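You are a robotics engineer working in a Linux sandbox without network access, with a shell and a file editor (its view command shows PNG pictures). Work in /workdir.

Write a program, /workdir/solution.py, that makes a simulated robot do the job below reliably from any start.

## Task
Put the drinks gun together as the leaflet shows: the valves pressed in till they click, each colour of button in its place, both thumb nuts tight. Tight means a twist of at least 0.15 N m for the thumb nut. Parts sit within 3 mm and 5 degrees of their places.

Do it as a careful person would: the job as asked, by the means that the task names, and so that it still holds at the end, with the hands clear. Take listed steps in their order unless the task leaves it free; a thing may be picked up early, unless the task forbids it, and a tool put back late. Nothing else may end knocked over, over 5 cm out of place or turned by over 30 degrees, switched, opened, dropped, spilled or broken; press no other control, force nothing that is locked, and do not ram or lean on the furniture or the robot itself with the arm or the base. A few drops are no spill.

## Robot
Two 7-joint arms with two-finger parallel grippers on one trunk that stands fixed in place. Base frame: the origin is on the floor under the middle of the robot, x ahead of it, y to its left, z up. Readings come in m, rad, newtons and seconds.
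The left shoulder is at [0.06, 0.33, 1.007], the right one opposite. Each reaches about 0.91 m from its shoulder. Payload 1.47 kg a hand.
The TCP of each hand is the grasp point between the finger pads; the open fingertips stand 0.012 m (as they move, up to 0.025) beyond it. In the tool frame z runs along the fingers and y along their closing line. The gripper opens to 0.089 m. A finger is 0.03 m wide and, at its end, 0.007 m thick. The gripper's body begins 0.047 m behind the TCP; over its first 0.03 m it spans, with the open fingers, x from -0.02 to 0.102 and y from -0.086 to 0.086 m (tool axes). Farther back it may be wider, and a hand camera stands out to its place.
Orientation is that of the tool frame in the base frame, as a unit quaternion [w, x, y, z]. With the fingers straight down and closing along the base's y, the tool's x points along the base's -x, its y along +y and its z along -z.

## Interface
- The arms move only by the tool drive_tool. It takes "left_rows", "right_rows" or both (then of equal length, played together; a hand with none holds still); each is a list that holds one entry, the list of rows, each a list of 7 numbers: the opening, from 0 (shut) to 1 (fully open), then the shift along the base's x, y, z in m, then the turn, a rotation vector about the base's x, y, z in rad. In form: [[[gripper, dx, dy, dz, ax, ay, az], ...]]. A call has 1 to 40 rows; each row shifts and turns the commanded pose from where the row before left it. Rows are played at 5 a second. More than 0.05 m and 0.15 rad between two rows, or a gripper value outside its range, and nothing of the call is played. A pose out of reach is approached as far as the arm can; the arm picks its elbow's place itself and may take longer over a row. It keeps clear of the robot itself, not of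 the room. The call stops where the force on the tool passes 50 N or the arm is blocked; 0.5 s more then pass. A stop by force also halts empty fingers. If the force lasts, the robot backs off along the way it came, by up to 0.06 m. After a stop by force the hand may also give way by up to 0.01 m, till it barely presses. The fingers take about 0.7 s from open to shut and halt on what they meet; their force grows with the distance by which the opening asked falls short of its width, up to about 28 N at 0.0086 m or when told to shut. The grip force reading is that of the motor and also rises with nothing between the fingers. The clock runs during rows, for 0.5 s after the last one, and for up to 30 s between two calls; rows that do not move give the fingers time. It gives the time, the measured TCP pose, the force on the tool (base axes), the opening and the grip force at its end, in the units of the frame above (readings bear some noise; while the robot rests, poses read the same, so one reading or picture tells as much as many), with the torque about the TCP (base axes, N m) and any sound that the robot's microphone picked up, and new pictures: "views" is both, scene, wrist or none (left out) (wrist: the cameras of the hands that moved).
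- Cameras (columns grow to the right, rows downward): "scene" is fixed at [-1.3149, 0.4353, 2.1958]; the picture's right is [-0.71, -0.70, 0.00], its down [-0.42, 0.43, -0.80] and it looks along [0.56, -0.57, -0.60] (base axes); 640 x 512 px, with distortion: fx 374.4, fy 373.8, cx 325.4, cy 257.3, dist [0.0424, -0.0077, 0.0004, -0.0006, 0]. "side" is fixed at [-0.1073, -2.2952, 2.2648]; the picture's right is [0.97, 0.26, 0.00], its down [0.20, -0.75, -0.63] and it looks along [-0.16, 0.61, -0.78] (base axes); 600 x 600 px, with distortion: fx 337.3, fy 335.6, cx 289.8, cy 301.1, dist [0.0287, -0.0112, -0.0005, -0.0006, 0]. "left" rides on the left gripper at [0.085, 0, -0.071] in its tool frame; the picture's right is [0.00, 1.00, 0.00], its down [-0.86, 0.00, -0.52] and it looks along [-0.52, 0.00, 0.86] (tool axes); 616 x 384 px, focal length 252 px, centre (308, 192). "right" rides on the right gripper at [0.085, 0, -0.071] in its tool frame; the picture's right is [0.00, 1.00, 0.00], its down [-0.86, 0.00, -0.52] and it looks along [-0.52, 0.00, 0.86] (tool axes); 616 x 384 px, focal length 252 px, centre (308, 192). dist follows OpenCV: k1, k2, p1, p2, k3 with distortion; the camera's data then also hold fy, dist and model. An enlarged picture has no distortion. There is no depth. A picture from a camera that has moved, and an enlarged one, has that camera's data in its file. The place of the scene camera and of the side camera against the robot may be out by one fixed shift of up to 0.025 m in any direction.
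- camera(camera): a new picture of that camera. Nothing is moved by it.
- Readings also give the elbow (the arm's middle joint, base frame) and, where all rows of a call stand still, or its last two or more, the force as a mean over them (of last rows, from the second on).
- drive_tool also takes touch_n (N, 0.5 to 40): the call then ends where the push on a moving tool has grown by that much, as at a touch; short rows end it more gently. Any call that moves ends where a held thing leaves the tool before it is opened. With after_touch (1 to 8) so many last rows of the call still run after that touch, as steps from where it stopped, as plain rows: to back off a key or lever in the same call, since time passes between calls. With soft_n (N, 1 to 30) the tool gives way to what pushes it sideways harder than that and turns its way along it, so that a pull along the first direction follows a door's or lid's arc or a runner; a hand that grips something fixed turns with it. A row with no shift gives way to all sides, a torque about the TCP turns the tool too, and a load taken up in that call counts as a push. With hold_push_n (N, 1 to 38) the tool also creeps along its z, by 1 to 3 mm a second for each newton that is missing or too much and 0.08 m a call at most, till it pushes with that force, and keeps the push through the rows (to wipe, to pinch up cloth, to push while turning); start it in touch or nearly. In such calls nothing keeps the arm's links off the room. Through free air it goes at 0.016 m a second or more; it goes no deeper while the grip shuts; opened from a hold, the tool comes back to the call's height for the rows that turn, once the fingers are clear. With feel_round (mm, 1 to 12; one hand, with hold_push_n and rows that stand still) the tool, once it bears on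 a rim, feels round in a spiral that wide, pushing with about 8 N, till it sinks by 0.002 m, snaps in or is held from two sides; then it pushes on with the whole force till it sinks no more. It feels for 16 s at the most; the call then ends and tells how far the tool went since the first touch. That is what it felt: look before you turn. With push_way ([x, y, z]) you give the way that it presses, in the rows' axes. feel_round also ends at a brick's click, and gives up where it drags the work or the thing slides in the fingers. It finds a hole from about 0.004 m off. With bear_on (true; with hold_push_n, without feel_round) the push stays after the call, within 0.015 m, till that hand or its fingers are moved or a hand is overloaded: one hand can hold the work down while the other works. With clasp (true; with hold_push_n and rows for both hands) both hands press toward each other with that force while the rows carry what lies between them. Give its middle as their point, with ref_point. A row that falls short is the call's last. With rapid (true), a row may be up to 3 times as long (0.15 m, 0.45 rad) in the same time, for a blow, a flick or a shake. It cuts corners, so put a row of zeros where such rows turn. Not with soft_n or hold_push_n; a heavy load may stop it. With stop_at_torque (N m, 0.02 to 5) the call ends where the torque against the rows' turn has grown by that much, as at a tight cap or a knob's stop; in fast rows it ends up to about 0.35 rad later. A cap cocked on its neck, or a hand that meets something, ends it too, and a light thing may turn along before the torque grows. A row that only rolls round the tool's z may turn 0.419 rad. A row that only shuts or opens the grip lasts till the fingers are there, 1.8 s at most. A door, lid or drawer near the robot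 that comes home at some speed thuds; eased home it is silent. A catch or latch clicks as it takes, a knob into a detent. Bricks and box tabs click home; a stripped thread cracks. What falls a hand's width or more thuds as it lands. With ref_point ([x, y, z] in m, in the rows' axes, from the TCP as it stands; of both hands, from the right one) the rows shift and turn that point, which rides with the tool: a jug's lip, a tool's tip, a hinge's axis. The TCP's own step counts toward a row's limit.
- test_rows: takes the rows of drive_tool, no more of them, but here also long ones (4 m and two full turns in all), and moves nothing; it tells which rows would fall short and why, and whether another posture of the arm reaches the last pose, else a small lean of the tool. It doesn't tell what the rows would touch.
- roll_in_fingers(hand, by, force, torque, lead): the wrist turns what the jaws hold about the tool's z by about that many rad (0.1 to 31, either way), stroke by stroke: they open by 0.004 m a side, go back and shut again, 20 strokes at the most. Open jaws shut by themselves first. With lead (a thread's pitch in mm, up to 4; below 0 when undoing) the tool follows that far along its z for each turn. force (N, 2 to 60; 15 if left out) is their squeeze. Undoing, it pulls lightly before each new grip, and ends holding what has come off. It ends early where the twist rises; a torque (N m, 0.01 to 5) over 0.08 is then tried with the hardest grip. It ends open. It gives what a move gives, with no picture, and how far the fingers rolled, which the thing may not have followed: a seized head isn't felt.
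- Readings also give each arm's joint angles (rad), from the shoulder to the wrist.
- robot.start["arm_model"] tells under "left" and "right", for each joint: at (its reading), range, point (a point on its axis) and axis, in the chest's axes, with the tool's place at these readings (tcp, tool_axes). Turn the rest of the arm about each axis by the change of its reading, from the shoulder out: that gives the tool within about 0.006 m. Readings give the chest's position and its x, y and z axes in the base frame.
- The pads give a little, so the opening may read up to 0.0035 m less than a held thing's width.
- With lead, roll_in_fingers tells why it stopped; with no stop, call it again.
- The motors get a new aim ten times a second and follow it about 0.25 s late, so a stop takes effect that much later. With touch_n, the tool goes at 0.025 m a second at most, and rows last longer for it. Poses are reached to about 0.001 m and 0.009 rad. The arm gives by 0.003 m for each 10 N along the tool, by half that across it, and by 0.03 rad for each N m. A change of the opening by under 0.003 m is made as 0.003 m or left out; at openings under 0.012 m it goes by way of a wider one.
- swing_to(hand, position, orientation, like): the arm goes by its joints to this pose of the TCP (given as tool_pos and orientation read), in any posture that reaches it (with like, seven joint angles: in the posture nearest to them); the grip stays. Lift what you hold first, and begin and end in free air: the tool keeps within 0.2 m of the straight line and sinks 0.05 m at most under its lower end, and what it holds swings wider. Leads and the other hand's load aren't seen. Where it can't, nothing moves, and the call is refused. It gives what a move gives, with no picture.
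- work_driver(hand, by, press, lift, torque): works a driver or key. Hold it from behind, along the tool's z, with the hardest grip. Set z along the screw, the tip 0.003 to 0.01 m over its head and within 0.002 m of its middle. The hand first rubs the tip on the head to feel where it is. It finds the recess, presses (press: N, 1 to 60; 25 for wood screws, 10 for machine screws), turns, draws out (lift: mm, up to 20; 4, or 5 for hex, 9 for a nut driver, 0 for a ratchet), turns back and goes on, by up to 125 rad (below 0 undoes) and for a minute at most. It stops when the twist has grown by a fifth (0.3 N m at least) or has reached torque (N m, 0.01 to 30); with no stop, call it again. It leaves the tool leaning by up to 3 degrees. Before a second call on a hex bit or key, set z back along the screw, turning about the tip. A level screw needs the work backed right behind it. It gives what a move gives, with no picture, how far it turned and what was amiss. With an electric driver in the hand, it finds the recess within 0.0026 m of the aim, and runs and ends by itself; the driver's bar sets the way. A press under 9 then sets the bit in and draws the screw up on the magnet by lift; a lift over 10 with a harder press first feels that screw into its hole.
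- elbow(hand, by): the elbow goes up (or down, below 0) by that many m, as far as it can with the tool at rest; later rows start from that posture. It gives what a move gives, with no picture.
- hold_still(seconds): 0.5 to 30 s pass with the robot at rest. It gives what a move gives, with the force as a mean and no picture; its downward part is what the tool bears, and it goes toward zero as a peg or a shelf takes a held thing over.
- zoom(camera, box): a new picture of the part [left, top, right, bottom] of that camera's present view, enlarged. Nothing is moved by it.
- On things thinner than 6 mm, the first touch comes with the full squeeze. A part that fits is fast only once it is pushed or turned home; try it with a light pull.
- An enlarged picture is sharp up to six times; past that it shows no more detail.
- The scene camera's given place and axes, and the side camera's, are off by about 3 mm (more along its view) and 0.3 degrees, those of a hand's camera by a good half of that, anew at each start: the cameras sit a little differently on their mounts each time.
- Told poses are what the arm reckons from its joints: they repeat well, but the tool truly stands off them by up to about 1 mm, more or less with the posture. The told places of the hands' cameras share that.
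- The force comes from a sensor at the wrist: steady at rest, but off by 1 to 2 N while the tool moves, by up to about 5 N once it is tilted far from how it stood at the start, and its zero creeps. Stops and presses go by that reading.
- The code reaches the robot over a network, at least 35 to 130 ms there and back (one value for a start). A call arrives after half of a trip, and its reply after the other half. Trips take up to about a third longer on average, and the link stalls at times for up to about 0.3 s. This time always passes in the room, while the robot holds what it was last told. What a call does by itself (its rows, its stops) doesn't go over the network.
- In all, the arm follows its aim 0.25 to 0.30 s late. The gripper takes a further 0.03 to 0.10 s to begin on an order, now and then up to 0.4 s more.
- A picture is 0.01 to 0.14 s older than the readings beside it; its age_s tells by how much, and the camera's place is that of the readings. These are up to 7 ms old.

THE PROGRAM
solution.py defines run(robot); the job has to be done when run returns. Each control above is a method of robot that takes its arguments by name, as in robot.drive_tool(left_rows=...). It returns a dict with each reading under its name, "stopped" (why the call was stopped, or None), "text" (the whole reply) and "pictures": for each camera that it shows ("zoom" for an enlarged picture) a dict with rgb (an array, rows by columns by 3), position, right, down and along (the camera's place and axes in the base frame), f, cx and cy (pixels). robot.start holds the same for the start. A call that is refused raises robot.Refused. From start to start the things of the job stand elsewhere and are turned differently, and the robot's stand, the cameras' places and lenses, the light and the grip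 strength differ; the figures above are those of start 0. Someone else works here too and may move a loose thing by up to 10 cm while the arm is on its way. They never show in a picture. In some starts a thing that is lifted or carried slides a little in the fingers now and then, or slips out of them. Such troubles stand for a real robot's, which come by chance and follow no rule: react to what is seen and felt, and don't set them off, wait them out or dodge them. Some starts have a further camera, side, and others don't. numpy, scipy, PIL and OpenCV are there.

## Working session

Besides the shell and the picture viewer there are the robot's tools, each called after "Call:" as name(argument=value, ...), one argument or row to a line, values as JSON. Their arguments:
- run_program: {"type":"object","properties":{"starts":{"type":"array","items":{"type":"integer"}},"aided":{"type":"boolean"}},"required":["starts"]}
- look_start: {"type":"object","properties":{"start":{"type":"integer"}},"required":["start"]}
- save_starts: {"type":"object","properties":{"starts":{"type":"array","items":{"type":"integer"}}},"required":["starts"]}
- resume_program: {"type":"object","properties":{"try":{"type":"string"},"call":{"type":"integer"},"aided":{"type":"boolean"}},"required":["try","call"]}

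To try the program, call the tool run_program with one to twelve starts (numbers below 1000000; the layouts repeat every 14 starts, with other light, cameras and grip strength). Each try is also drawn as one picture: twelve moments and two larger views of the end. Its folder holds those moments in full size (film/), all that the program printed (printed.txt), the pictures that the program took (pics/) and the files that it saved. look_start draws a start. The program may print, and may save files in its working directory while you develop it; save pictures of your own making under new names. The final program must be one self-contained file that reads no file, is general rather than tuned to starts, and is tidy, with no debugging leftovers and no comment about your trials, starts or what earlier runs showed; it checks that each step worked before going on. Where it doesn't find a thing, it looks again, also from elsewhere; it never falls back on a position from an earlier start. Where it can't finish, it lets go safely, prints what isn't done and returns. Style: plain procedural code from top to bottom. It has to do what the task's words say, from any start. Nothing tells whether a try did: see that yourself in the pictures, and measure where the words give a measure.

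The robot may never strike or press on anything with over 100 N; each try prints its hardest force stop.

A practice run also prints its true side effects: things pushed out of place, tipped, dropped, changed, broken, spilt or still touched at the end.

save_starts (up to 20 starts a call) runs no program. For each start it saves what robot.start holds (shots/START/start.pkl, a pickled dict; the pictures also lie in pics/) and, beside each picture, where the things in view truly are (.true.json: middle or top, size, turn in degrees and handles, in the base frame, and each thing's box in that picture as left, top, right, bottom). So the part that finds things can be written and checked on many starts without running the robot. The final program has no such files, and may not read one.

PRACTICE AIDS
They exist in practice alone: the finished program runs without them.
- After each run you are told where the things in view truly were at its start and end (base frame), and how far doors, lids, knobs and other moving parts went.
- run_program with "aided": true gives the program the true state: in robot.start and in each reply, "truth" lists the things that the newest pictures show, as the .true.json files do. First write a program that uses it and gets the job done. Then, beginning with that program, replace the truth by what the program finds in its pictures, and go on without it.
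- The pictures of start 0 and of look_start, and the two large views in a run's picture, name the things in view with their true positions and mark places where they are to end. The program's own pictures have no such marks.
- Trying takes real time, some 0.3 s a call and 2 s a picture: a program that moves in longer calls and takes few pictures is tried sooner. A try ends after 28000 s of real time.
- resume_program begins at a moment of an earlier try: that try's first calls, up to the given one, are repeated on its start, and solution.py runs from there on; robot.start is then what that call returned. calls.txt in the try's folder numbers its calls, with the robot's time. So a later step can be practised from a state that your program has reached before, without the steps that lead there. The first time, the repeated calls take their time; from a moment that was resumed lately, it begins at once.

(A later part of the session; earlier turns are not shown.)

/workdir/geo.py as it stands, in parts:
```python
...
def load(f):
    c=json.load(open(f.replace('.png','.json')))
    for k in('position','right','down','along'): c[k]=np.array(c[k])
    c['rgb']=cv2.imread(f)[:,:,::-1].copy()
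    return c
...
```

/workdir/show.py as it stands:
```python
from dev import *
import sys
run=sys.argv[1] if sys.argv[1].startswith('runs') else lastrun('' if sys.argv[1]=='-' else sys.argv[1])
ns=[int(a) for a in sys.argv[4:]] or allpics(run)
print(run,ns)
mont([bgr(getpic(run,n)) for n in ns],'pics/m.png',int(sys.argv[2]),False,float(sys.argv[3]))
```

View /workdir/pics/m.png

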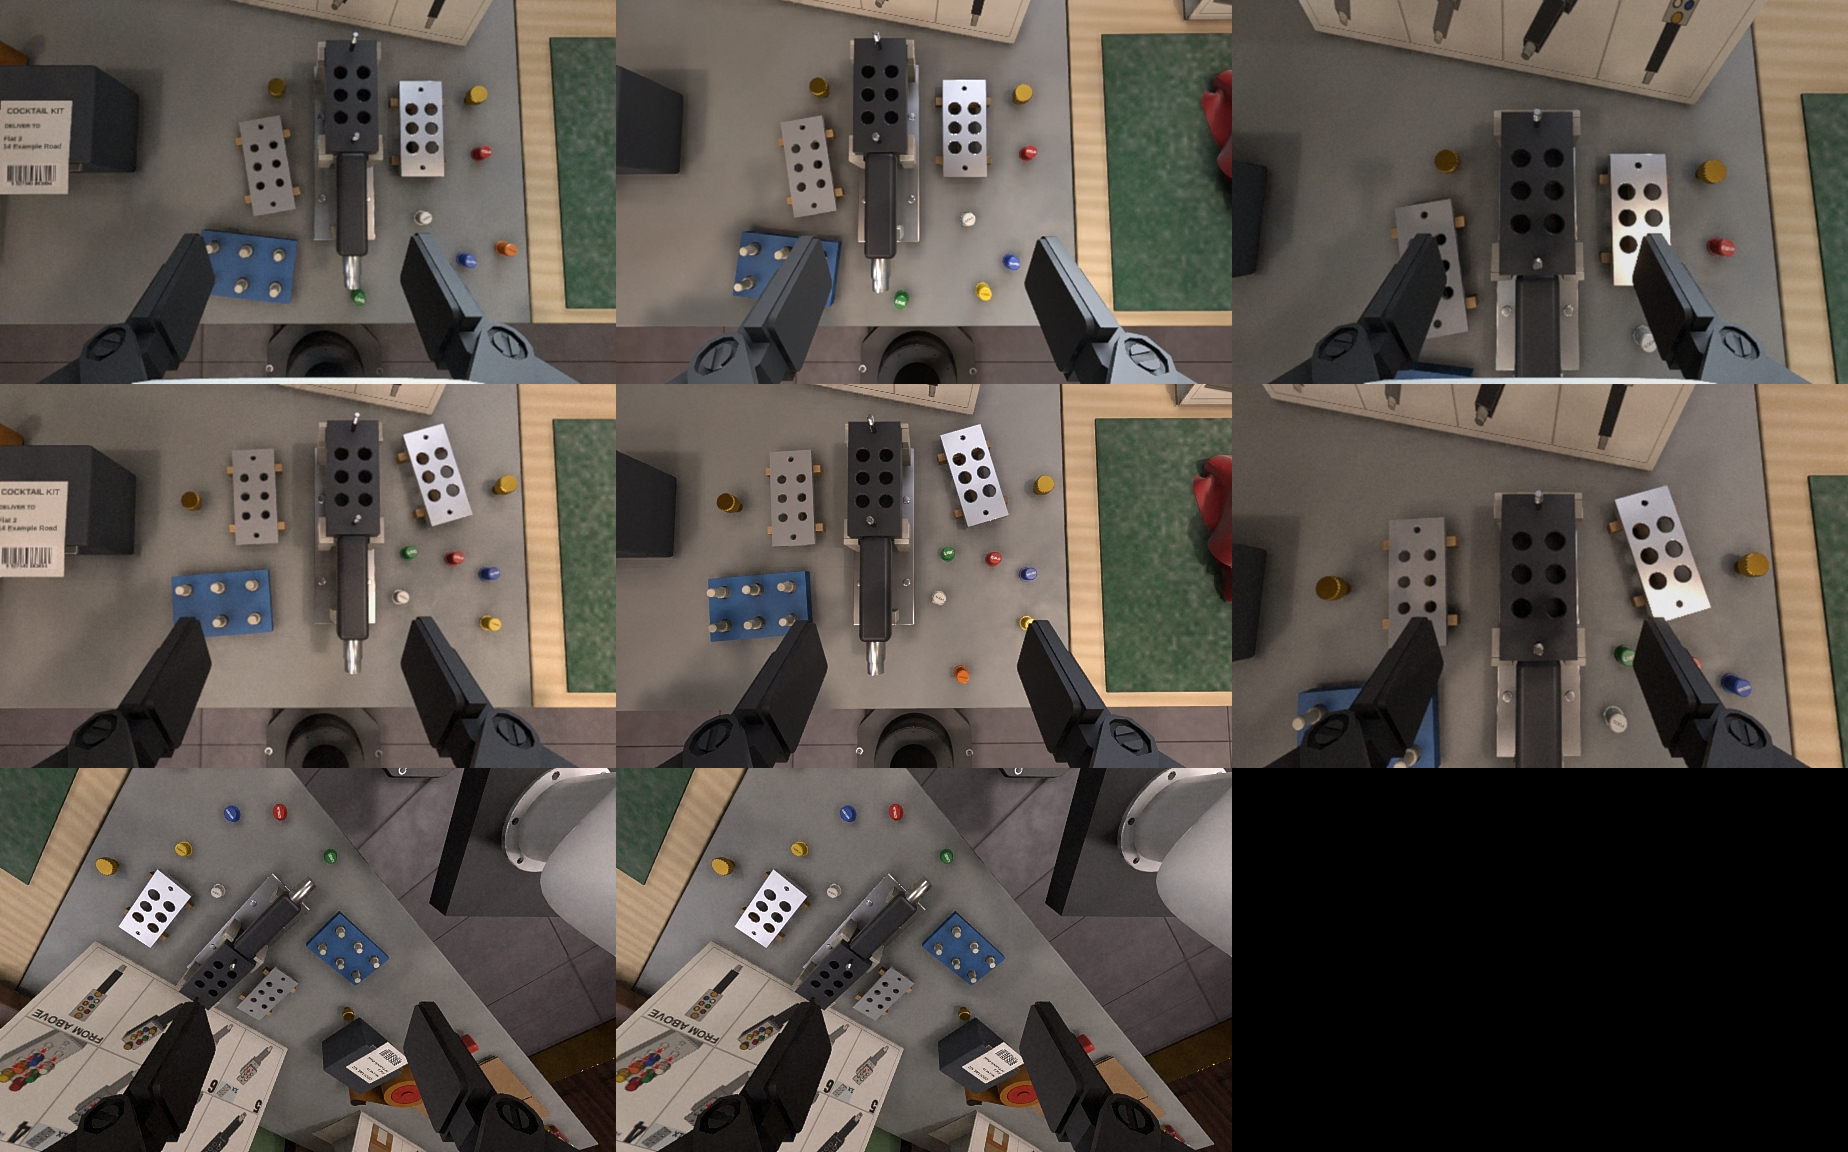

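```bash
cd /workdir && grep -h " test " runs/*/log.txt | head -8; grep -rh "test_rows" runs/*/calls.txt | head -3; python3 - <<'E'
import pickle,numpy as np
st=pickle.load(open('/workdir/shots/0/start.pkl','rb'))
print(list(st)); m=st['arm_model']['left']; print({k:np.round(v,3).tolist() for k,v in m.items()})
print(st['arm_model']['right']['point'][:2], [k for k in st['arm_model']])
E
./L runs/014_start0 | sed -n 1,60p | cut -c1-220
```

```text
[7]   test ['left hand would fall short: row 1 (row 1: the arm is stretched; short by 0.174 m and 0.0 rad; no clear posture reaches the last pose from here)']
[8]   test ['every row is in reach']
[154]   test ['every row is in reach', "{'every row is in reach': ''}"]
[365]   test ['every row is in reach', "{'every row is in reach': ''}"]
[366]   test ['every row is in reach', "{'every row is in reach': ''}"]
[367]   test ['right hand would fall short: row 12, 13 (row 12: the arm is stretched; short by 0.001 m and 0.087 rad; no clear posture reaches the last pose from here; it does with the tool turned by [0.332, -0.227, 0.349] rad about the base axes)']
[368]   test ['right hand would fall short: row 12, 13, 14, 15 (row 12: the arm is stretched; short by 0.001 m and 0.087 rad; no clear posture reaches the last pose from here)']
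[369]   test ['every row is in reach', "{'every row is in reach': ''}"]
7 14.0 s test_rows
8 14.1 s test_rows
154 226.9 s test_rows
['stopped', 'text', 'clock', 'left_tool_pos', 'left_orientation', 'left_contact_force', 'left_moment', 'left_opening', 'left_gripper_force', 'left_joint angles', 'left_elbow', 'right_tool_pos', 'right_orientation', 'right_contact_force', 'right_moment', 'right_opening', 'right_gripper_force', 'right_joint angles', 'right_elbow', 'chest position', 'chest axes', 'pictures', 'arm_model']
[161] drive l 7 t 242.3 [523.8 299.9 817. ] F [0.37, 0.23, -0.83] M [-0.04, 0.01, -0.06] w 25.5 0.0 
[161] miss [-0.67 -0.1 -0.43] [-2.52 6.1 1.28]
[162] valve [537.04 300.99 730. ] 0.571
[163] drive l 1 t 243.4 [532.4 300.9 792.1] F [0.3, 0.1, 0.2] M [-0.03, 0.0, -0.05] w 25.5 0.0 
[163] miss [-0.11 -0.09 -0.33] [-1.9 6.1 -0.62]
[164] drive l 6 {'touch_n': 5} t 245.2 [532.1 300.9 777.5] F [0.3, 0.2, -0.1] M [-0.02, -0.01, -0.05] w 25.5 0.0 
[164] miss [-0.41 -0.09 0.07] [-2.52 6.1 1.28]
[165] drive l 1 t 246.3 [532.1 300.8 777.6] F [0.15, 0.13, 0.06] M [-0.03, -0.01, -0.05] w 10.0 27.7 
[166] drive l 4 t 247.7 [532.1 300.4 791.9] F [0.4, 0.0, -0.1] M [-0.01, 0.0, -0.04] w 10.0 28.1 
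[166] miss [-0.41 -0.59 -0.53] [-2.52 6.1 1.28]
[167] drive l 11 t 250.7 [749.8 27.8 855.9] F [0.4, -0.3, -0.1] M [0.04, -0.01, 0.0] w 10.0 28.1 
[167] miss [-0.37 0.42 -1.18] [-0.62 -0.22 1.9 ]
[168] drive l 2 t 251.8 [749.2 27.5 852.7] F [0.0, -0.1, -0.2] M [-0.01, -0.06, -0.03] w 10.0 27.6 
[168] miss [-0.97 0.12 -0.38] [-0.62 -0.22 1.9 ]
[169] drive l 2 t 252.8 [750.4 27. 852.7] F [0.1, 0.0, -0.1] M [0.0, -0.03, -0.04] w 10.0 27.8 
[170] drive l 2 t 253.9 [750.4 27. 852.9] F [0.1, 0.0, 0.1] M [-0.01, -0.02, -0.04] w 10.0 28.1 
[171] drive l 2 t 254.9 [749.7 28. 852.9] F [0.3, 0.1, 0.1] M [-0.02, 0.01, -0.04] w 10.0 28.3 
[172] drive l 2 t 256.0 [749.7 28. 852.9] F [0.2, 0.1, -0.1] M [-0.02, -0.02, -0.04] w 10.0 27.8 
[173] drive l 11 {'touch_n': 4} t 258.7 [749.7 28. 846.5] F [0.8, -0.4, 0.3] M [0.0, -0.04, -0.02] w 10.0 27.9 stopped in row 11 (left hand): touch
[173] miss [-0.47 0.62 3.42] [-0.62 -0.22 1.9 ]
[173] depth [-0.47 0.62 -2.58]
[174] drive l 4 t 260.2 [749.7 27.7 845.7] F [-0.65, 0.32, 7.12] M [0.03, -0.03, -0.02] w 10.0 27.4 
[174] depth [-0.47 0.32 -3.38]
[175] drive l 4 t 261.6 [749.6 28.1 844.8] F [2.31, -0.22, 11.11] M [-0.03, -0.14, -0.05] w 10.0 28.5 
[175] depth [-0.57 0.72 -4.28]
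[176] drive l 4 t 263.1 [749.4 28.1 840.4] F [1.07, -0.53, 11.81] M [-0.04, -0.12, -0.04] w 10.0 28.0 
[176] depth [-0.77 0.72 -8.68]
[177] drive l 4 t 264.5 [749.7 27.9 840.5] F [0.7, -0.38, 1.01] M [-0.05, -0.05, -0.02] w 10.0 27.9 
[178] drive l 1 t 265.6 [749.6 27.9 840.4] F [0.16, -0.1, 0.39] M [0.0, -0.03, -0.03] w 13.5 0.0 
[179] drive l 2 t 266.8 [749.1 27.4 860.4] F [-0.1, 0.1, 0.0] M [-0.02, -0.05, -0.05] w 13.5 0.0 
[179] miss [-0.5 -0.5 0. ] [0. 0. 0.]
[180] drive l 1 t 267.8 [749. 27.3 860.6] F [0.05, 0.09, -0.03] M [-0.01, -0.05, -0.03] w 0.0 22.5 
[181] drive l 2 t 268.8 [752.9 27.2 859.4] F [0.2, -0.1, 0.1] M [0.01, -0.01, -0.03] w 0.0 22.7 
[181] miss [-0.32 -0.49 0.43] [ 1.9 -4.65 0.62]
[182] drive l 15 {'touch_n': 4} t 271.9 [752.9 27.2 852.8] F [0.3, -0.1, 1.2] M [0.01, 0.01, -0.03] w 0.0 22.8 stopped in row 12 (left hand): touch
[182] miss [-0.32 -0.49 7.83] [ 1.9 -4.65 0.62]
[182] top [-0.32 -0.49 5.83]
[183] drive l 4 t 273.3 [753. 27.2 852.5] F [0.96, -0.39, 12.66] M [-0.01, -0.08, -0.03] w 0.0 22.1 
[183] top [-0.22 -0.49 5.53]
[184] drive l 4 t 274.8 [752.6 26.8 852. ] F [0.13, -0.1, 18.89] M [0.03, -0.04, -0.02] w 0.0 22.5 
[184] top [-0.62 -0.89 5.03]
[185] drive l 4 t 276.2 [752.7 26.5 851.5] F [0.22, -0.01, 23.87] M [0.0, -0.08, -0.06] w 0.0 22.7 
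[185] top [-0.52 -1.19 4.53]
[186] drive l 4 t 277.6 [752.8 27.5 846.6] F [1.43, -0.38, 24.94] M [0.03, -0.13, -0.01] w 0.0 22.3 heard: snap
[186] top [-0.42 -0.19 -0.37]
[187] drive l 4 t 279.1 [752.6 27.5 847. ] F [0.24, 0.24, 1.48] M [0.02, -0.01, -0.02] w 0.0 21.8 
[188] drive l 4 t 280.5 [752.3 27.9 876.7] F [-0.1, 0.0, -0.1] M [-0.01, -0.05, -0.03] w 0.0 22.7 
[188] miss [-0.3 0.4 -0.3] [ 0.61 0. -1.9 ]
[188] CHECKPOINT six
[189] drive l 8 t 282.8 [769.2 139.6 839.7] F [0.19, 0.08, -0.02] M [-0.01, -0.03, -0.02] w 70.0 0.0 
[189] miss [-0. 0.84 0.14] [-5.56 7.86 -1.27]
[190] retainer [773.88 139.96 742. ] 3.36 0.856
[191] drive l 2 t 284.2 [769.5 140.6 789.6] F [0.2, 0.0, 0.1] M [-0.01, -0.01, -0.04] w 70.0 0.1 
[191] miss [0.42 0.92 0.04] [1.62 1.73 0.78]
[192] drive l 9 {'touch_n': 5} t 286.7 [769. 139.9 763.8] F [0.2, -0.1, 0.2] M [0.0, 0.0, -0.03] w 70.0 0.0 
[192] miss [-0.08 0.22 -0.76] [ 0.28 3.59 -1.72]
[193] drive l 1 t 288.5 [769.2 140.2 765.1] F [-0.09, -0.07, 1.77] M [0.12, 0.11, 0.02] w 54.0 28.3 
[194] drive l 4 t 289.9 [769.3 140.6 779.6] F [0.0, -0.1, -0.2] M [0.0, -0.03, -0.04] w 54.0 28.1 
[194] miss [0.22 0.92 0.04] [-4.14 3.46 -1.06]
[195] drive l 9 t 292.4 [750.4 16.7 853.9] F [0.3, -0.1, -0.1] M [0.0, 0.02, -0.03] w 54.0 28.2 Traceback (most recent call last):
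  File "<stdin>", line 3, in <module>
    return _wrapfunc(a, 'round', decimals=decimals, out=out)
    return _wrapit(obj, method, *args, **kwds)
    result = getattr(arr, method)(*args, **kwds)
numpy._core._exceptions._UFuncOutputCastingError: Cannot cast ufunc 'multiply' output from dtype('float64') to dtype('bool') with casting rule 'same_kind'
```

```bash
cd /workdir && ls runs; ./L runs/019_start0 | cut -c1-200 | head -50; ./L runs/018_start0 | grep STROKE | tail -12
```

```text
002_start0
003_start0
004_start0
005_start0
006_start0
007_start1
007_start10
007_start11
007_start13
007_start2
007_start3
007_start4
007_start5
007_start6
007_start7
007_start8
007_start9
008_start0
009_start0
010_start0
011_start0
012_start0
013_start0
014_start0
015_start0
016_start0
017_start0
018_start0
019_start0
[365] drive r 7 t 531.8 [799.4 11.6 867.2] F [0.0, 0.2, 0.9] M [0.02, 0.0, -0.02] w 22.5 27.8 
[365] miss [ 0.45 -0.06 1.9 ] [-0.9 1.77 5.54]
[366] drive r 1 t 532.8 [799.4 11.5 867.1] F [-0.09, -0.22, 0.37] M [0.01, -0.01, -0.01] w 29.3 0.1 
[366] give [[ 0.51 -0.35 0.2 ]
 [-0.35 1.01 0.11]
 [ 0.2 0.11 1.2 ]] 1.187
[367] drive r 2 t 534.0 [800.1 12.7 883.6] F [0.0, -0.3, 0.2] M [0.02, -0.04, -0.02] w 29.3 0.2 
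[367] miss [0.34 0.44 2.63] [-3.3 -0.36 3.23]
[368] drive r 2 t 535.1 [800. 12.6 879.8] F [0.0, -0.5, 0.2] M [0.01, -0.01, 0.0] w 12.5 0.2 
[368] miss [0.37 0.4 1.67] [-3.67 1.48 3.38]
[369] drive r 5 {'touch_n': 2} t 536.4 [800.1 12.3 875.9] F [-0.1, -0.3, 0.6] M [0.0, -0.03, -0.02] w 12.5 0.2 stopped in row 4 (right hand): touch
[369] miss [ 0.47 0.1 10.77] [-3.67 1.48 3.38]
[369] TOP 16.772
[370] drive r 1 t 537.2 [800.1 12.3 880.6] F [0.0, -0.4, 0.3] M [0.01, 0.0, 0.0] w 12.5 0.1 
[370] miss [ 0.34 0.04 -0.37] [-3.67 1.48 3.38]
[371] drive r 2 t 538.6 [800. 12.7 858.4] F [0.3, 0.0, 0.0] M [-0.04, 0.03, -0.04] w 29.3 0.1 
[371] miss [ 0.24 0.44 -0.57] [-6.01 3.63 2.45]
[372] drive r 25 t 544.3 [790.8 13.3 858.9] F [2.1, -1.8, -0.1] M [-0.01, -0.07, -0.04] w 29.5 1.3 
[372] miss [ 1.67 -0.98 -0.07] [-6.97 -1.1 1.85]
[372] RUB 0.006 [ 2. -1.7 0.5] [-0.01 -0.07 -0.04]
[373] drive r 2 t 545.5 [800.6 11.7 881.6] F [0.2, 0.1, 0.2] M [-0.03, 0.0, -0.04] w 29.3 0.0 
[373] miss [ 0.84 -0.56 0.63] [-5.13 -0.73 2.54]
[374] drive r 2 t 546.5 [800.2 12. 877.7] F [-0.3, -0.1, 0.2] M [-0.01, -0.05, -0.05] w 12.5 0.0 
[374] miss [ 0.57 -0.2 -0.43] [-4.36 1.33 5.21]
[375] drive r 5 {'touch_n': 2} t 547.7 [800. 11.8 875. ] F [-0.3, 0.1, 0.7] M [-0.04, -0.04, -0.07] w 12.5 0.0 stopped in row 3 (right hand): touch
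[375] miss [ 0.37 -0.4 9.87] [-3.67 1.48 3.38]
[375] TOP 15.872
[376] drive r 1 t 548.6 [800.1 11.8 880.8] F [-0.1, -0.1, -0.4] M [0.0, -0.06, -0.05] w 12.5 0.1 
[376] miss [ 0.34 -0.46 -0.17] [-3.67 1.48 3.38]
[377] drive r 2 t 550.0 [800.4 12.3 858.7] F [-0.3, 0.0, -0.2] M [-0.02, -0.07, -0.05] w 29.3 0.0 
[377] miss [ 0.64 0.04 -0.27] [-3.67 1.48 3.38]
[378] drive r 25 t 555.6 [790.5 13.3 859.4] F [2.5, -2.6, 0.3] M [-0.02, -0.1, -0.05] w 30.0 1.6 
[378] miss [ 2.15 -2.82 0.43] [-7.74 -3.17 -0.81]
[378] RUB 0.008 [ 2.4 -2.5 0.9] [-0.02 -0.1 -0.05]
[379] drive r 2 t 556.8 [799.9 11.8 881. ] F [-0.3, -0.3, 0.0] M [0.02, -0.07, -0.02] w 29.3 0.0 
[379] miss [ 0.14 -0.46 0.03] [-5.5 1.1 2.68]
[380] drive r 2 t 557.9 [799.8 12.1 877.6] F [-0.2, -0.3, 0.3] M [-0.01, -0.02, -0.02] w 12.5 0.0 
[380] miss [ 0.17 -0.1 -0.53] [-4.36 1.33 5.21]
[381] drive r 5 {'touch_n': 2} t 559.2 [800. 12. 873.9] F [-0.1, -0.2, 0.8] M [-0.03, -0.01, -0.05] w 12.5 0.0 stopped in row 4 (right hand): touch
[381] miss [ 0.37 -0.2 8.77] [-5.5 1.1 2.68]
[381] TOP 14.772
[382] drive r 1 t 560.0 [799.9 12. 880. ] F [0.0, -0.3, 0.0] M [0.01, -0.05, -0.02] w 12.5 0.0 
[382] miss [ 0.14 -0.26 -0.97] [-5.5 1.1 2.68]
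[383] drive r 2 t 561.4 [800.4 12.3 858. ] F [-0.1, -0.4, -0.5] M [0.03, -0.08, -0.02] w 29.3 0.1 
[383] miss [ 0.64 0.04 -0.97] [-5.5 1.1 2.68]
[384] drive r 25 t 567.0 [790.4 12.9 859.3] F [2.2, -1.9, 0.1] M [-0.02, -0.09, -0.04] w 29.5 1.1 
[384] miss [ 1.27 -1.38 0.33] [-4.76 -2.57 2.4 ]
[384] RUB 0.006 [ 2.1 -1.8 0.7] [-0.02 -0.09 -0.04]
[385] drive r 2 t 568.9 [800.1 11.9 879.7] F [-0.1, -0.2, 0.2] M [-0.01, -0.02, -0.03] w 29.3 0.2 
[385] miss [ 0.34 -0.36 -1.27] [-5.5 1.1 2.68]
[484] STROKE 28 -0.293 0.1 [-0.06 -0.01 0.21] [-1. -0.4 0.8] None
[488] STROKE 29 -0.3 0.2 [-0.01 0.01 0.18] [-0.5 0.2 0.2] None
[492] STROKE 30 -0.295 -0.2 [0.03 0. 0.21] [2.2 1. 0.6] None
[496] STROKE 31 -0.294 0.1 [0.08 0.03 0.15] [ 0.7 -0.6 0.8] None
[500] STROKE 32 -0.29 -0.3 [0.05 0.03 0.24] [ 1.1 -1.2 0.7] None
[504] STROKE 33 -0.287 -0.3 [-0.09 0.1 0.14] [-1. 0. 1.4] None
[508] STROKE 34 -0.29 -0.1 [0.02 0.01 0.18] [-0.3 -0.2 0.6] None
[512] STROKE 35 -0.282 -0.4 [0.05 0.08 0.27] [-3.2 0. 1.6] None
[516] STROKE 36 -0.282 0.0 [0.11 0.05 0.33] [-2.1 -0.9 0.9] None
[520] STROKE 37 -0.287 -0.4 [-0.01 0.15 0.24] [ 0.8 -1.3 1.2] None
[524] STROKE 38 -0.286 -0.1 [-0.03 0.06 0.15] [-0.8 -0.1 0.8] None
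[528] STROKE 39 -0.274 -0.1 [-0.06 -0.03 0.25] [-0.4 -1. 1.1] None
```

```bash
cd /workdir; python3 - <<'E'
import pickle,numpy as np
st=pickle.load(open('/workdir/shots/0/start.pkl','rb'))
m=st['arm_model']['left']
for k,v in m.items(): print(k,v)
print(st['arm_model']['right']['point'][:2], [k for k in st['arm_model']])
E
./L runs/018_start0 | grep STROKE | sed -n 20,40p; ./L runs/018_start0 | grep -A4 "STROKE 25" | cut -c1-260; ./L runs/015_start0 | sed -n 14,50p | cut -c1-200
```

```text
at [1.20934, -0.54873, -0.50056, 2.0848, -0.25203, 1.54881, -2.36265]
range [[-3.05433, 3.05433], [-2.02458, 2.05949], [-3.05433, 3.05433], [-0.05236, 3.15905], [-3.05433, 3.05433], [-1.65806, 3.10669], [-3.05433, 3.05433]]
point [[0.06, 0.33, 0.0], [0.06, 0.33, 0.0], [0.0059, 0.473, 0.25], [0.0434, 0.4451, 0.274], [0.302, 0.2175, 0.3419], [0.302, 0.2175, 0.3419], [0.3562, 0.164, 0.2449]]
axis [[0.0, 0.0, -1.0], [0.9354, 0.3536, 0.0], [0.1845, -0.4879, -0.8532], [0.6758, 0.6932, -0.2503], [-0.7121, 0.7018, 0.0209], [0.7019, 0.7123, -0.0011], [0.0, 0.0015, 1.0]]
slides [False, False, False, False, False, False, False]
tcp [0.3562, 0.1638, 0.0951]
tool_axes [[-1.0, -0.0009, 0.0], [-0.0009, 1.0, -0.0015], [0.0, -0.0015, -1.0]]
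[[0.06, -0.33, 0.0], [0.06, -0.33, 0.0]] ['left', 'right']
[448] STROKE 19 -0.295 -0.2 [-0.04 0.07 -0.01] [0.8 0.6 1.2] None
[452] STROKE 20 -0.296 -0.2 [-0.07 0.04 0.07] [3.7 1.8 0.5] None
[456] STROKE 21 -0.296 -0.3 [-0.09 0.05 0.11] [3.4 1.9 0.5] None
[460] STROKE 22 -0.295 -0.1 [0. 0.07 0.07] [0.8 0.6 1. ] None
[464] STROKE 23 -0.301 -0.2 [ 0.02 -0.02 0.15] [2.9 1.7 0.5] None
[468] STROKE 24 -0.298 -0.2 [-0.08 0.03 0.11] [-0.5 0.6 1.3] None
[472] STROKE 25 0.754 -0.1 [-0.02 0.08 -0.02] [ 0. -0.1 0.5] stopped in row 6 (right hand): the torque grew by the amount asked; the commanded pose is now the measured one
[476] STROKE 26 0.611 0.1 [-0.03 0.02 -0.15] [0.2 2.1 0.5] stopped in row 6 (right hand): the torque grew by the amount asked; the commanded pose is now the measured one
[480] STROKE 27 -0.297 0.2 [-0.04 0.05 0.17] [-1.1 -0.2 0.6] None
[484] STROKE 28 -0.293 0.1 [-0.06 -0.01 0.21] [-1. -0.4 0.8] None
[488] STROKE 29 -0.3 0.2 [-0.01 0.01 0.18] [-0.5 0.2 0.2] None
[492] STROKE 30 -0.295 -0.2 [0.03 0. 0.21] [2.2 1. 0.6] None
[496] STROKE 31 -0.294 0.1 [0.08 0.03 0.15] [ 0.7 -0.6 0.8] None
[500] STROKE 32 -0.29 -0.3 [0.05 0.03 0.24] [ 1.1 -1.2 0.7] None
[504] STROKE 33 -0.287 -0.3 [-0.09 0.1 0.14] [-1. 0. 1.4] None
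[508] STROKE 34 -0.29 -0.1 [0.02 0.01 0.18] [-0.3 -0.2 0.6] None
[512] STROKE 35 -0.282 -0.4 [0.05 0.08 0.27] [-3.2 0. 1.6] None
[516] STROKE 36 -0.282 0.0 [0.11 0.05 0.33] [-2.1 -0.9 0.9] None
[520] STROKE 37 -0.287 -0.4 [-0.01 0.15 0.24] [ 0.8 -1.3 1.2] None
[524] STROKE 38 -0.286 -0.1 [-0.03 0.06 0.15] [-0.8 -0.1 0.8] None
[528] STROKE 39 -0.274 -0.1 [-0.06 -0.03 0.25] [-0.4 -1. 1.1] None
[472] STROKE 25 0.754 -0.1 [-0.02 0.08 -0.02] [ 0. -0.1 0.5] stopped in row 6 (right hand): the torque grew by the amount asked; the commanded pose is now the measured one
[473] drive r 1 t 778.7 [799.6 9. 861.2] F [-0.49, 0.35, -0.19] M [-0.02, -0.1, -0.11] w 32.5 0.0 
[473] CHECKPOINT tight1
[474] drive r 14 t 782.1 [802.6 6.7 858.2] F [-0.2, 0.2, -0.1] M [-0.02, -0.07, -0.07] w 32.5 0.0 
[474] miss [ 0.23 -1.36 -0.94] [ 6.74 -2.1 1.99]
[215] drive r 1 t 320.9 [530. -42.2 781.7] F [0.2, -0.3, 0.6] M [0.01, 0.07, 0.0] w 30.0 0.0 
[215] miss [ 0.17 0.09 -0.24] [-0.65 4.49 1.89]
[216] drive r 6 {'touch_n': 5} t 322.7 [529.1 -41.8 767.4] F [0.1, -0.2, 0.4] M [0.0, 0.04, -0.01] w 30.0 0.1 
[216] miss [-0.73 0.49 0.46] [0.6 4.49 4.43]
[217] drive r 1 t 323.7 [530. -42.4 767.4] F [0.01, -0.33, 0.53] M [0.02, 0.02, 0.0] w 16.0 28.1 
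[218] drive r 4 t 325.2 [529.5 -42.3 781.6] F [-0.1, 0.0, 0.1] M [-0.01, -0.01, -0.02] w 16.0 27.7 
[218] miss [-0.33 -0.01 -0.34] [0.6 4.49 4.43]
[219] drive r 11 t 328.0 [774.9 23.9 864.7] F [0.1, 0.1, 0.1] M [-0.01, -0.01, -0.03] w 16.0 27.7 
[219] miss [-0.43 -0.3 0.32] [ 0.65 -0.92 1.15]
[220] drive r 2 t 329.0 [774.8 24. 860.2] F [0.0, -0.1, 0.0] M [0.01, 0.0, -0.02] w 16.0 28.0 
[220] miss [-0.53 -0.2 -0.18] [-0.04 0.84 1.38]
[221] drive r 2 t 330.1 [774.8 24. 860.4] F [0.0, -0.1, 0.1] M [0.01, -0.02, -0.03] w 16.0 28.1 
[222] drive r 2 t 331.1 [775.6 25. 860.1] F [0.1, -0.2, 0.3] M [0.0, 0.01, -0.02] w 16.0 28.3 
[223] drive r 2 t 332.2 [775.5 23.6 860.2] F [-0.1, 0.2, 0.2] M [-0.05, -0.01, -0.06] w 16.0 28.0 
[224] drive r 2 t 333.2 [774.6 24.2 861.3] F [0.0, 0.0, 0.2] M [-0.01, 0.0, -0.04] w 16.0 27.7 
[226] drive r 18 {'touch_n': 3} t 337.2 [775.4 24.4 848.3] F [-0.5, 0.0, 1.0] M [-0.04, -0.03, -0.08] w 16.0 27.6 stopped in row 16 (right hand): touch
[226] miss [0.07 0.2 4.92] [-0.04 0.84 1.38]
[226] depth [ 0.07 0.2 -8.08]
[227] drive r 4 t 338.6 [775.1 24.4 848.3] F [0.62, 0.01, 4.24] M [0.02, -0.05, -0.05] w 16.0 28.0 
[227] depth [-0.23 0.2 -8.08]
[228] drive r 4 t 340.0 [775.1 24.4 848.3] F [-1.2, -0.94, 8.38] M [0.0, -0.01, -0.05] w 16.0 28.6 
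[228] depth [-0.23 0.2 -8.08]
[229] drive r 4 t 341.5 [775. 24.2 848.2] F [0.44, 0.43, 11.92] M [0.04, -0.09, -0.05] w 16.0 27.9 
[229] depth [-0.33 0. -8.18]
[230] drive r 4 t 342.9 [774.9 24.4 847.9] F [1.35, 0.99, 15.46] M [0.07, -0.12, -0.04] w 16.0 27.8 
[230] depth [-0.43 0.2 -8.48]
[231] drive r 4 t 344.4 [775.3 24.6 847.7] F [-1.29, -0.66, 20.09] M [0.03, -0.02, -0.02] w 16.0 27.8 
[231] depth [-0.03 0.4 -8.68]
[232] drive r 4 t 345.8 [775.3 24.5 848.4] F [0.38, 0.03, 0.72] M [-0.03, 0.02, -0.03] w 16.0 27.5 
[233] drive r 1 t 346.8 [775.2 24.5 848.8] F [0.24, -0.02, 0.19] M [0.0, 0.02, -0.02] w 19.5 0.1 
[234] drive r 4 t 348.3 [775. 24.6 878.8] F [0.2, -0.1, 0.3] M [-0.01, 0.02, -0.03] w 19.5 0.0 
[234] miss [-0.2 0.1 0. ] [0. 0. 0.]
[236] drive r 13 t 351.9 [ 509.2 -131.1 807.2] F [0.31, -0.17, -0.27] M [0.02, 0.04, 0.02] w 30.5 0.2 
[236] miss [-0.53 0.22 0.26] [ 0.58 -3.24 -2.88]
[237] button [ 512.95 -129.24 730. ] 0.542
[238] drive r 1 t 352.9 [ 508.5 -130.2 782.6] F [0.3, -0.6, 0.1] M [0.06, 0.05, 0.03] w 30.5 0.1 
[238] miss [-0.18 0.36 0.66] [ 0.58 -3.24 -2.88]
```

```bash
cd /workdir && ./L runs/016_start0 | cut -c1-200 | tail -48; python3 show.py runs/015_start0 3 0.8
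```

```text
[334] miss [1.26 0.76 5.44] [ 9.78 0.73 -0.89]
[335] drive r 1 t 488.4 [739.1 -92.5 771.6] F [-0.07, -0.2, 3.38] M [0.05, -0.01, -0.08] w 54.0 27.4 
[336] drive r 4 t 489.8 [738.3 -92.1 784. ] F [0.1, 0.0, -1.3] M [-0.03, -0.01, -0.02] w 54.0 27.5 
[336] miss [-0.04 0.96 2.44] [7.17 3.79 2.48]
[337] drive r 9 t 492.2 [749.2 16. 868.6] F [0.0, 0.0, -1.0] M [-0.03, -0.01, -0.03] w 54.0 27.4 
[337] miss [-0.05 0.41 2.5 ] [-0.98 3.9 1.43]
[338] inhand [ 0.3 0. -0.25] [-0.03 18.31 -0.02] 0.583
[339] drive r 2 t 493.5 [748.7 15.9 864.8] F [-0.4, -0.2, -0.8] M [0.0, -0.02, -0.02] w 54.0 28.0 
[339] miss [0.3 0.31 2.54] [5.36 3.25 1.35]
[340] drive r 2 t 494.5 [748.5 15.8 863.5] F [0.0, 0.0, -0.4] M [-0.04, 0.04, -0.03] w 54.0 27.9 
[341] drive r 25 {'touch_n': 2} t 500.2 [748.9 15.8 839.4] F [0.3, -0.4, 1.2] M [-0.08, 0.12, -0.03] w 54.0 27.9 
[341] miss [0.5 0.21 3.14] [3.47 5.15 0.73]
[341] depth [0.5 0.21 1.14]
[343] drive r 4 t 501.7 [748.1 15.5 838.6] F [0.64, -0.03, 3.25] M [-0.08, 0.1, -0.02] w 54.0 27.7 
[343] depth [-0.3 -0.09 0.34]
[344] drive r 4 t 503.2 [748.4 15.6 838.6] F [-1.29, -0.55, 4.61] M [-0.13, 0.11, -0.05] w 54.0 28.0 
[344] depth [-0. 0.01 0.34]
[345] drive r 4 t 504.6 [748.2 15.3 840.1] F [0.23, -0.29, -0.47] M [-0.02, 0.02, -0.02] w 54.0 27.7 
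[346] drive r 1 t 505.7 [748.7 15.2 840.8] F [-0.06, -0.22, -0.06] M [-0.02, -0.02, -0.03] w 62.5 0.0 
[347] drive r 6 t 507.5 [748.1 15.6 892.6] F [0.3, -0.3, -0.2] M [0.0, 0.01, -0.01] w 62.5 0.0 
[347] miss [-0.6 0.4 1.8] [0. 0. 0.]
[348] CHECKPOINT face
[349] drive r 11 t 510.5 [ 709.8 -185.1 812.2] F [0.03, -0.23, -0.02] M [-0.03, -0.01, -0.06] w 37.2 0.0 
[349] miss [-0.52 0.3 1.56] [2.53 2.73 3.61]
[350] nut [ 715.48 -183.07 730. ] 0.584
[351] drive r 1 t 511.5 [ 710.6 -185.6 788.9] F [0.1, 0.4, 0.6] M [-0.08, 0.05, -0.07] w 37.2 0.0 
[351] miss [ 0.8 -0.13 3.26] [1.06 0.52 2.78]
[352] drive r 6 {'touch_n': 5} t 513.4 [ 709.3 -185.2 772.5] F [0.1, -0.3, -0.1] M [0.0, -0.02, -0.01] w 37.2 0.1 
[352] miss [-0.5 0.27 1.86] [1.06 0.52 2.78]
[353] drive r 1 t 514.4 [ 709.3 -185.3 772.6] F [0.03, -0.14, -0.04] M [0.0, -0.03, -0.03] w 22.5 27.8 
[354] drive r 4 t 515.8 [ 709.5 -185.5 787.6] F [0.0, -0.1, -0.2] M [-0.02, 0.0, -0.04] w 22.5 28.4 
[354] miss [-0.3 -0.03 1.96] [1.75 0.66 0.95]
[355] drive r 10 t 518.5 [798.7 10.6 880.3] F [-0.3, 0.2, -0.3] M [-0.04, -0.05, -0.08] w 22.5 28.2 
[355] miss [-0.96 0.21 1.2 ] [-2.73 4.61 0.78]
[356] drive r 2 t 519.5 [798.9 10.5 876.7] F [0.1, -0.3, -0.2] M [0.0, 0.01, -0.02] w 22.5 28.1 
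[356] miss [-0.76 0.11 1.6 ] [-5.19 5.6 0.41]
[357] drive r 2 t 520.6 [798.9 10.1 875.5] F [0.4, -0.2, -0.5] M [0.02, 0.01, -0.01] w 22.5 27.8 
[358] drive r 2 t 521.6 [800.3 10.1 874.9] F [0.2, -0.1, -0.3] M [0.0, 0.0, -0.02] w 22.5 27.7 
[359] drive r 2 t 522.7 [799.7 10.9 874.9] F [0.2, -0.2, -0.4] M [0.01, 0.01, -0.02] w 22.5 27.6 
[360] drive r 2 t 523.7 [800.4 10.4 876. ] F [0.1, -0.1, -0.6] M [0.01, -0.03, -0.03] w 22.5 28.4 
[362] drive r 13 {'touch_n': 3} t 526.8 [800.5 9.5 867.4] F [0.8, -0.6, 0.3] M [0.11, -0.01, -0.1] w 22.5 27.5 stopped in row 12 (right hand): touch
[362] miss [ 0.84 -0.89 6.3 ] [-1.09 7.34 -0.02]
[362] depth [ 0.84 -0.89 -3.7 ]
[363] drive r 4 t 528.3 [800.3 9.3 867.4] F [1.83, 0.62, 2.33] M [0.13, 0.01, -0.11] w 22.5 28.0 
[363] depth [ 0.64 -1.09 -3.7 ]
[364] drive r 4 t 529.7 [800.3 9.3 867.3] F [-1.25, -1.17, 4.72] M [0.12, 0.04, -0.1] w 22.5 27.4 
[364] depth [ 0.64 -1.09 -3.8 ]
[364] CHECKPOINT nut
runs/015_start0 [210, 212, 214, 225, 235, 237, 248, 256, 258, 267, 275, 277, 288, 296, 298, 305, 313, 315, 322, 330]
```

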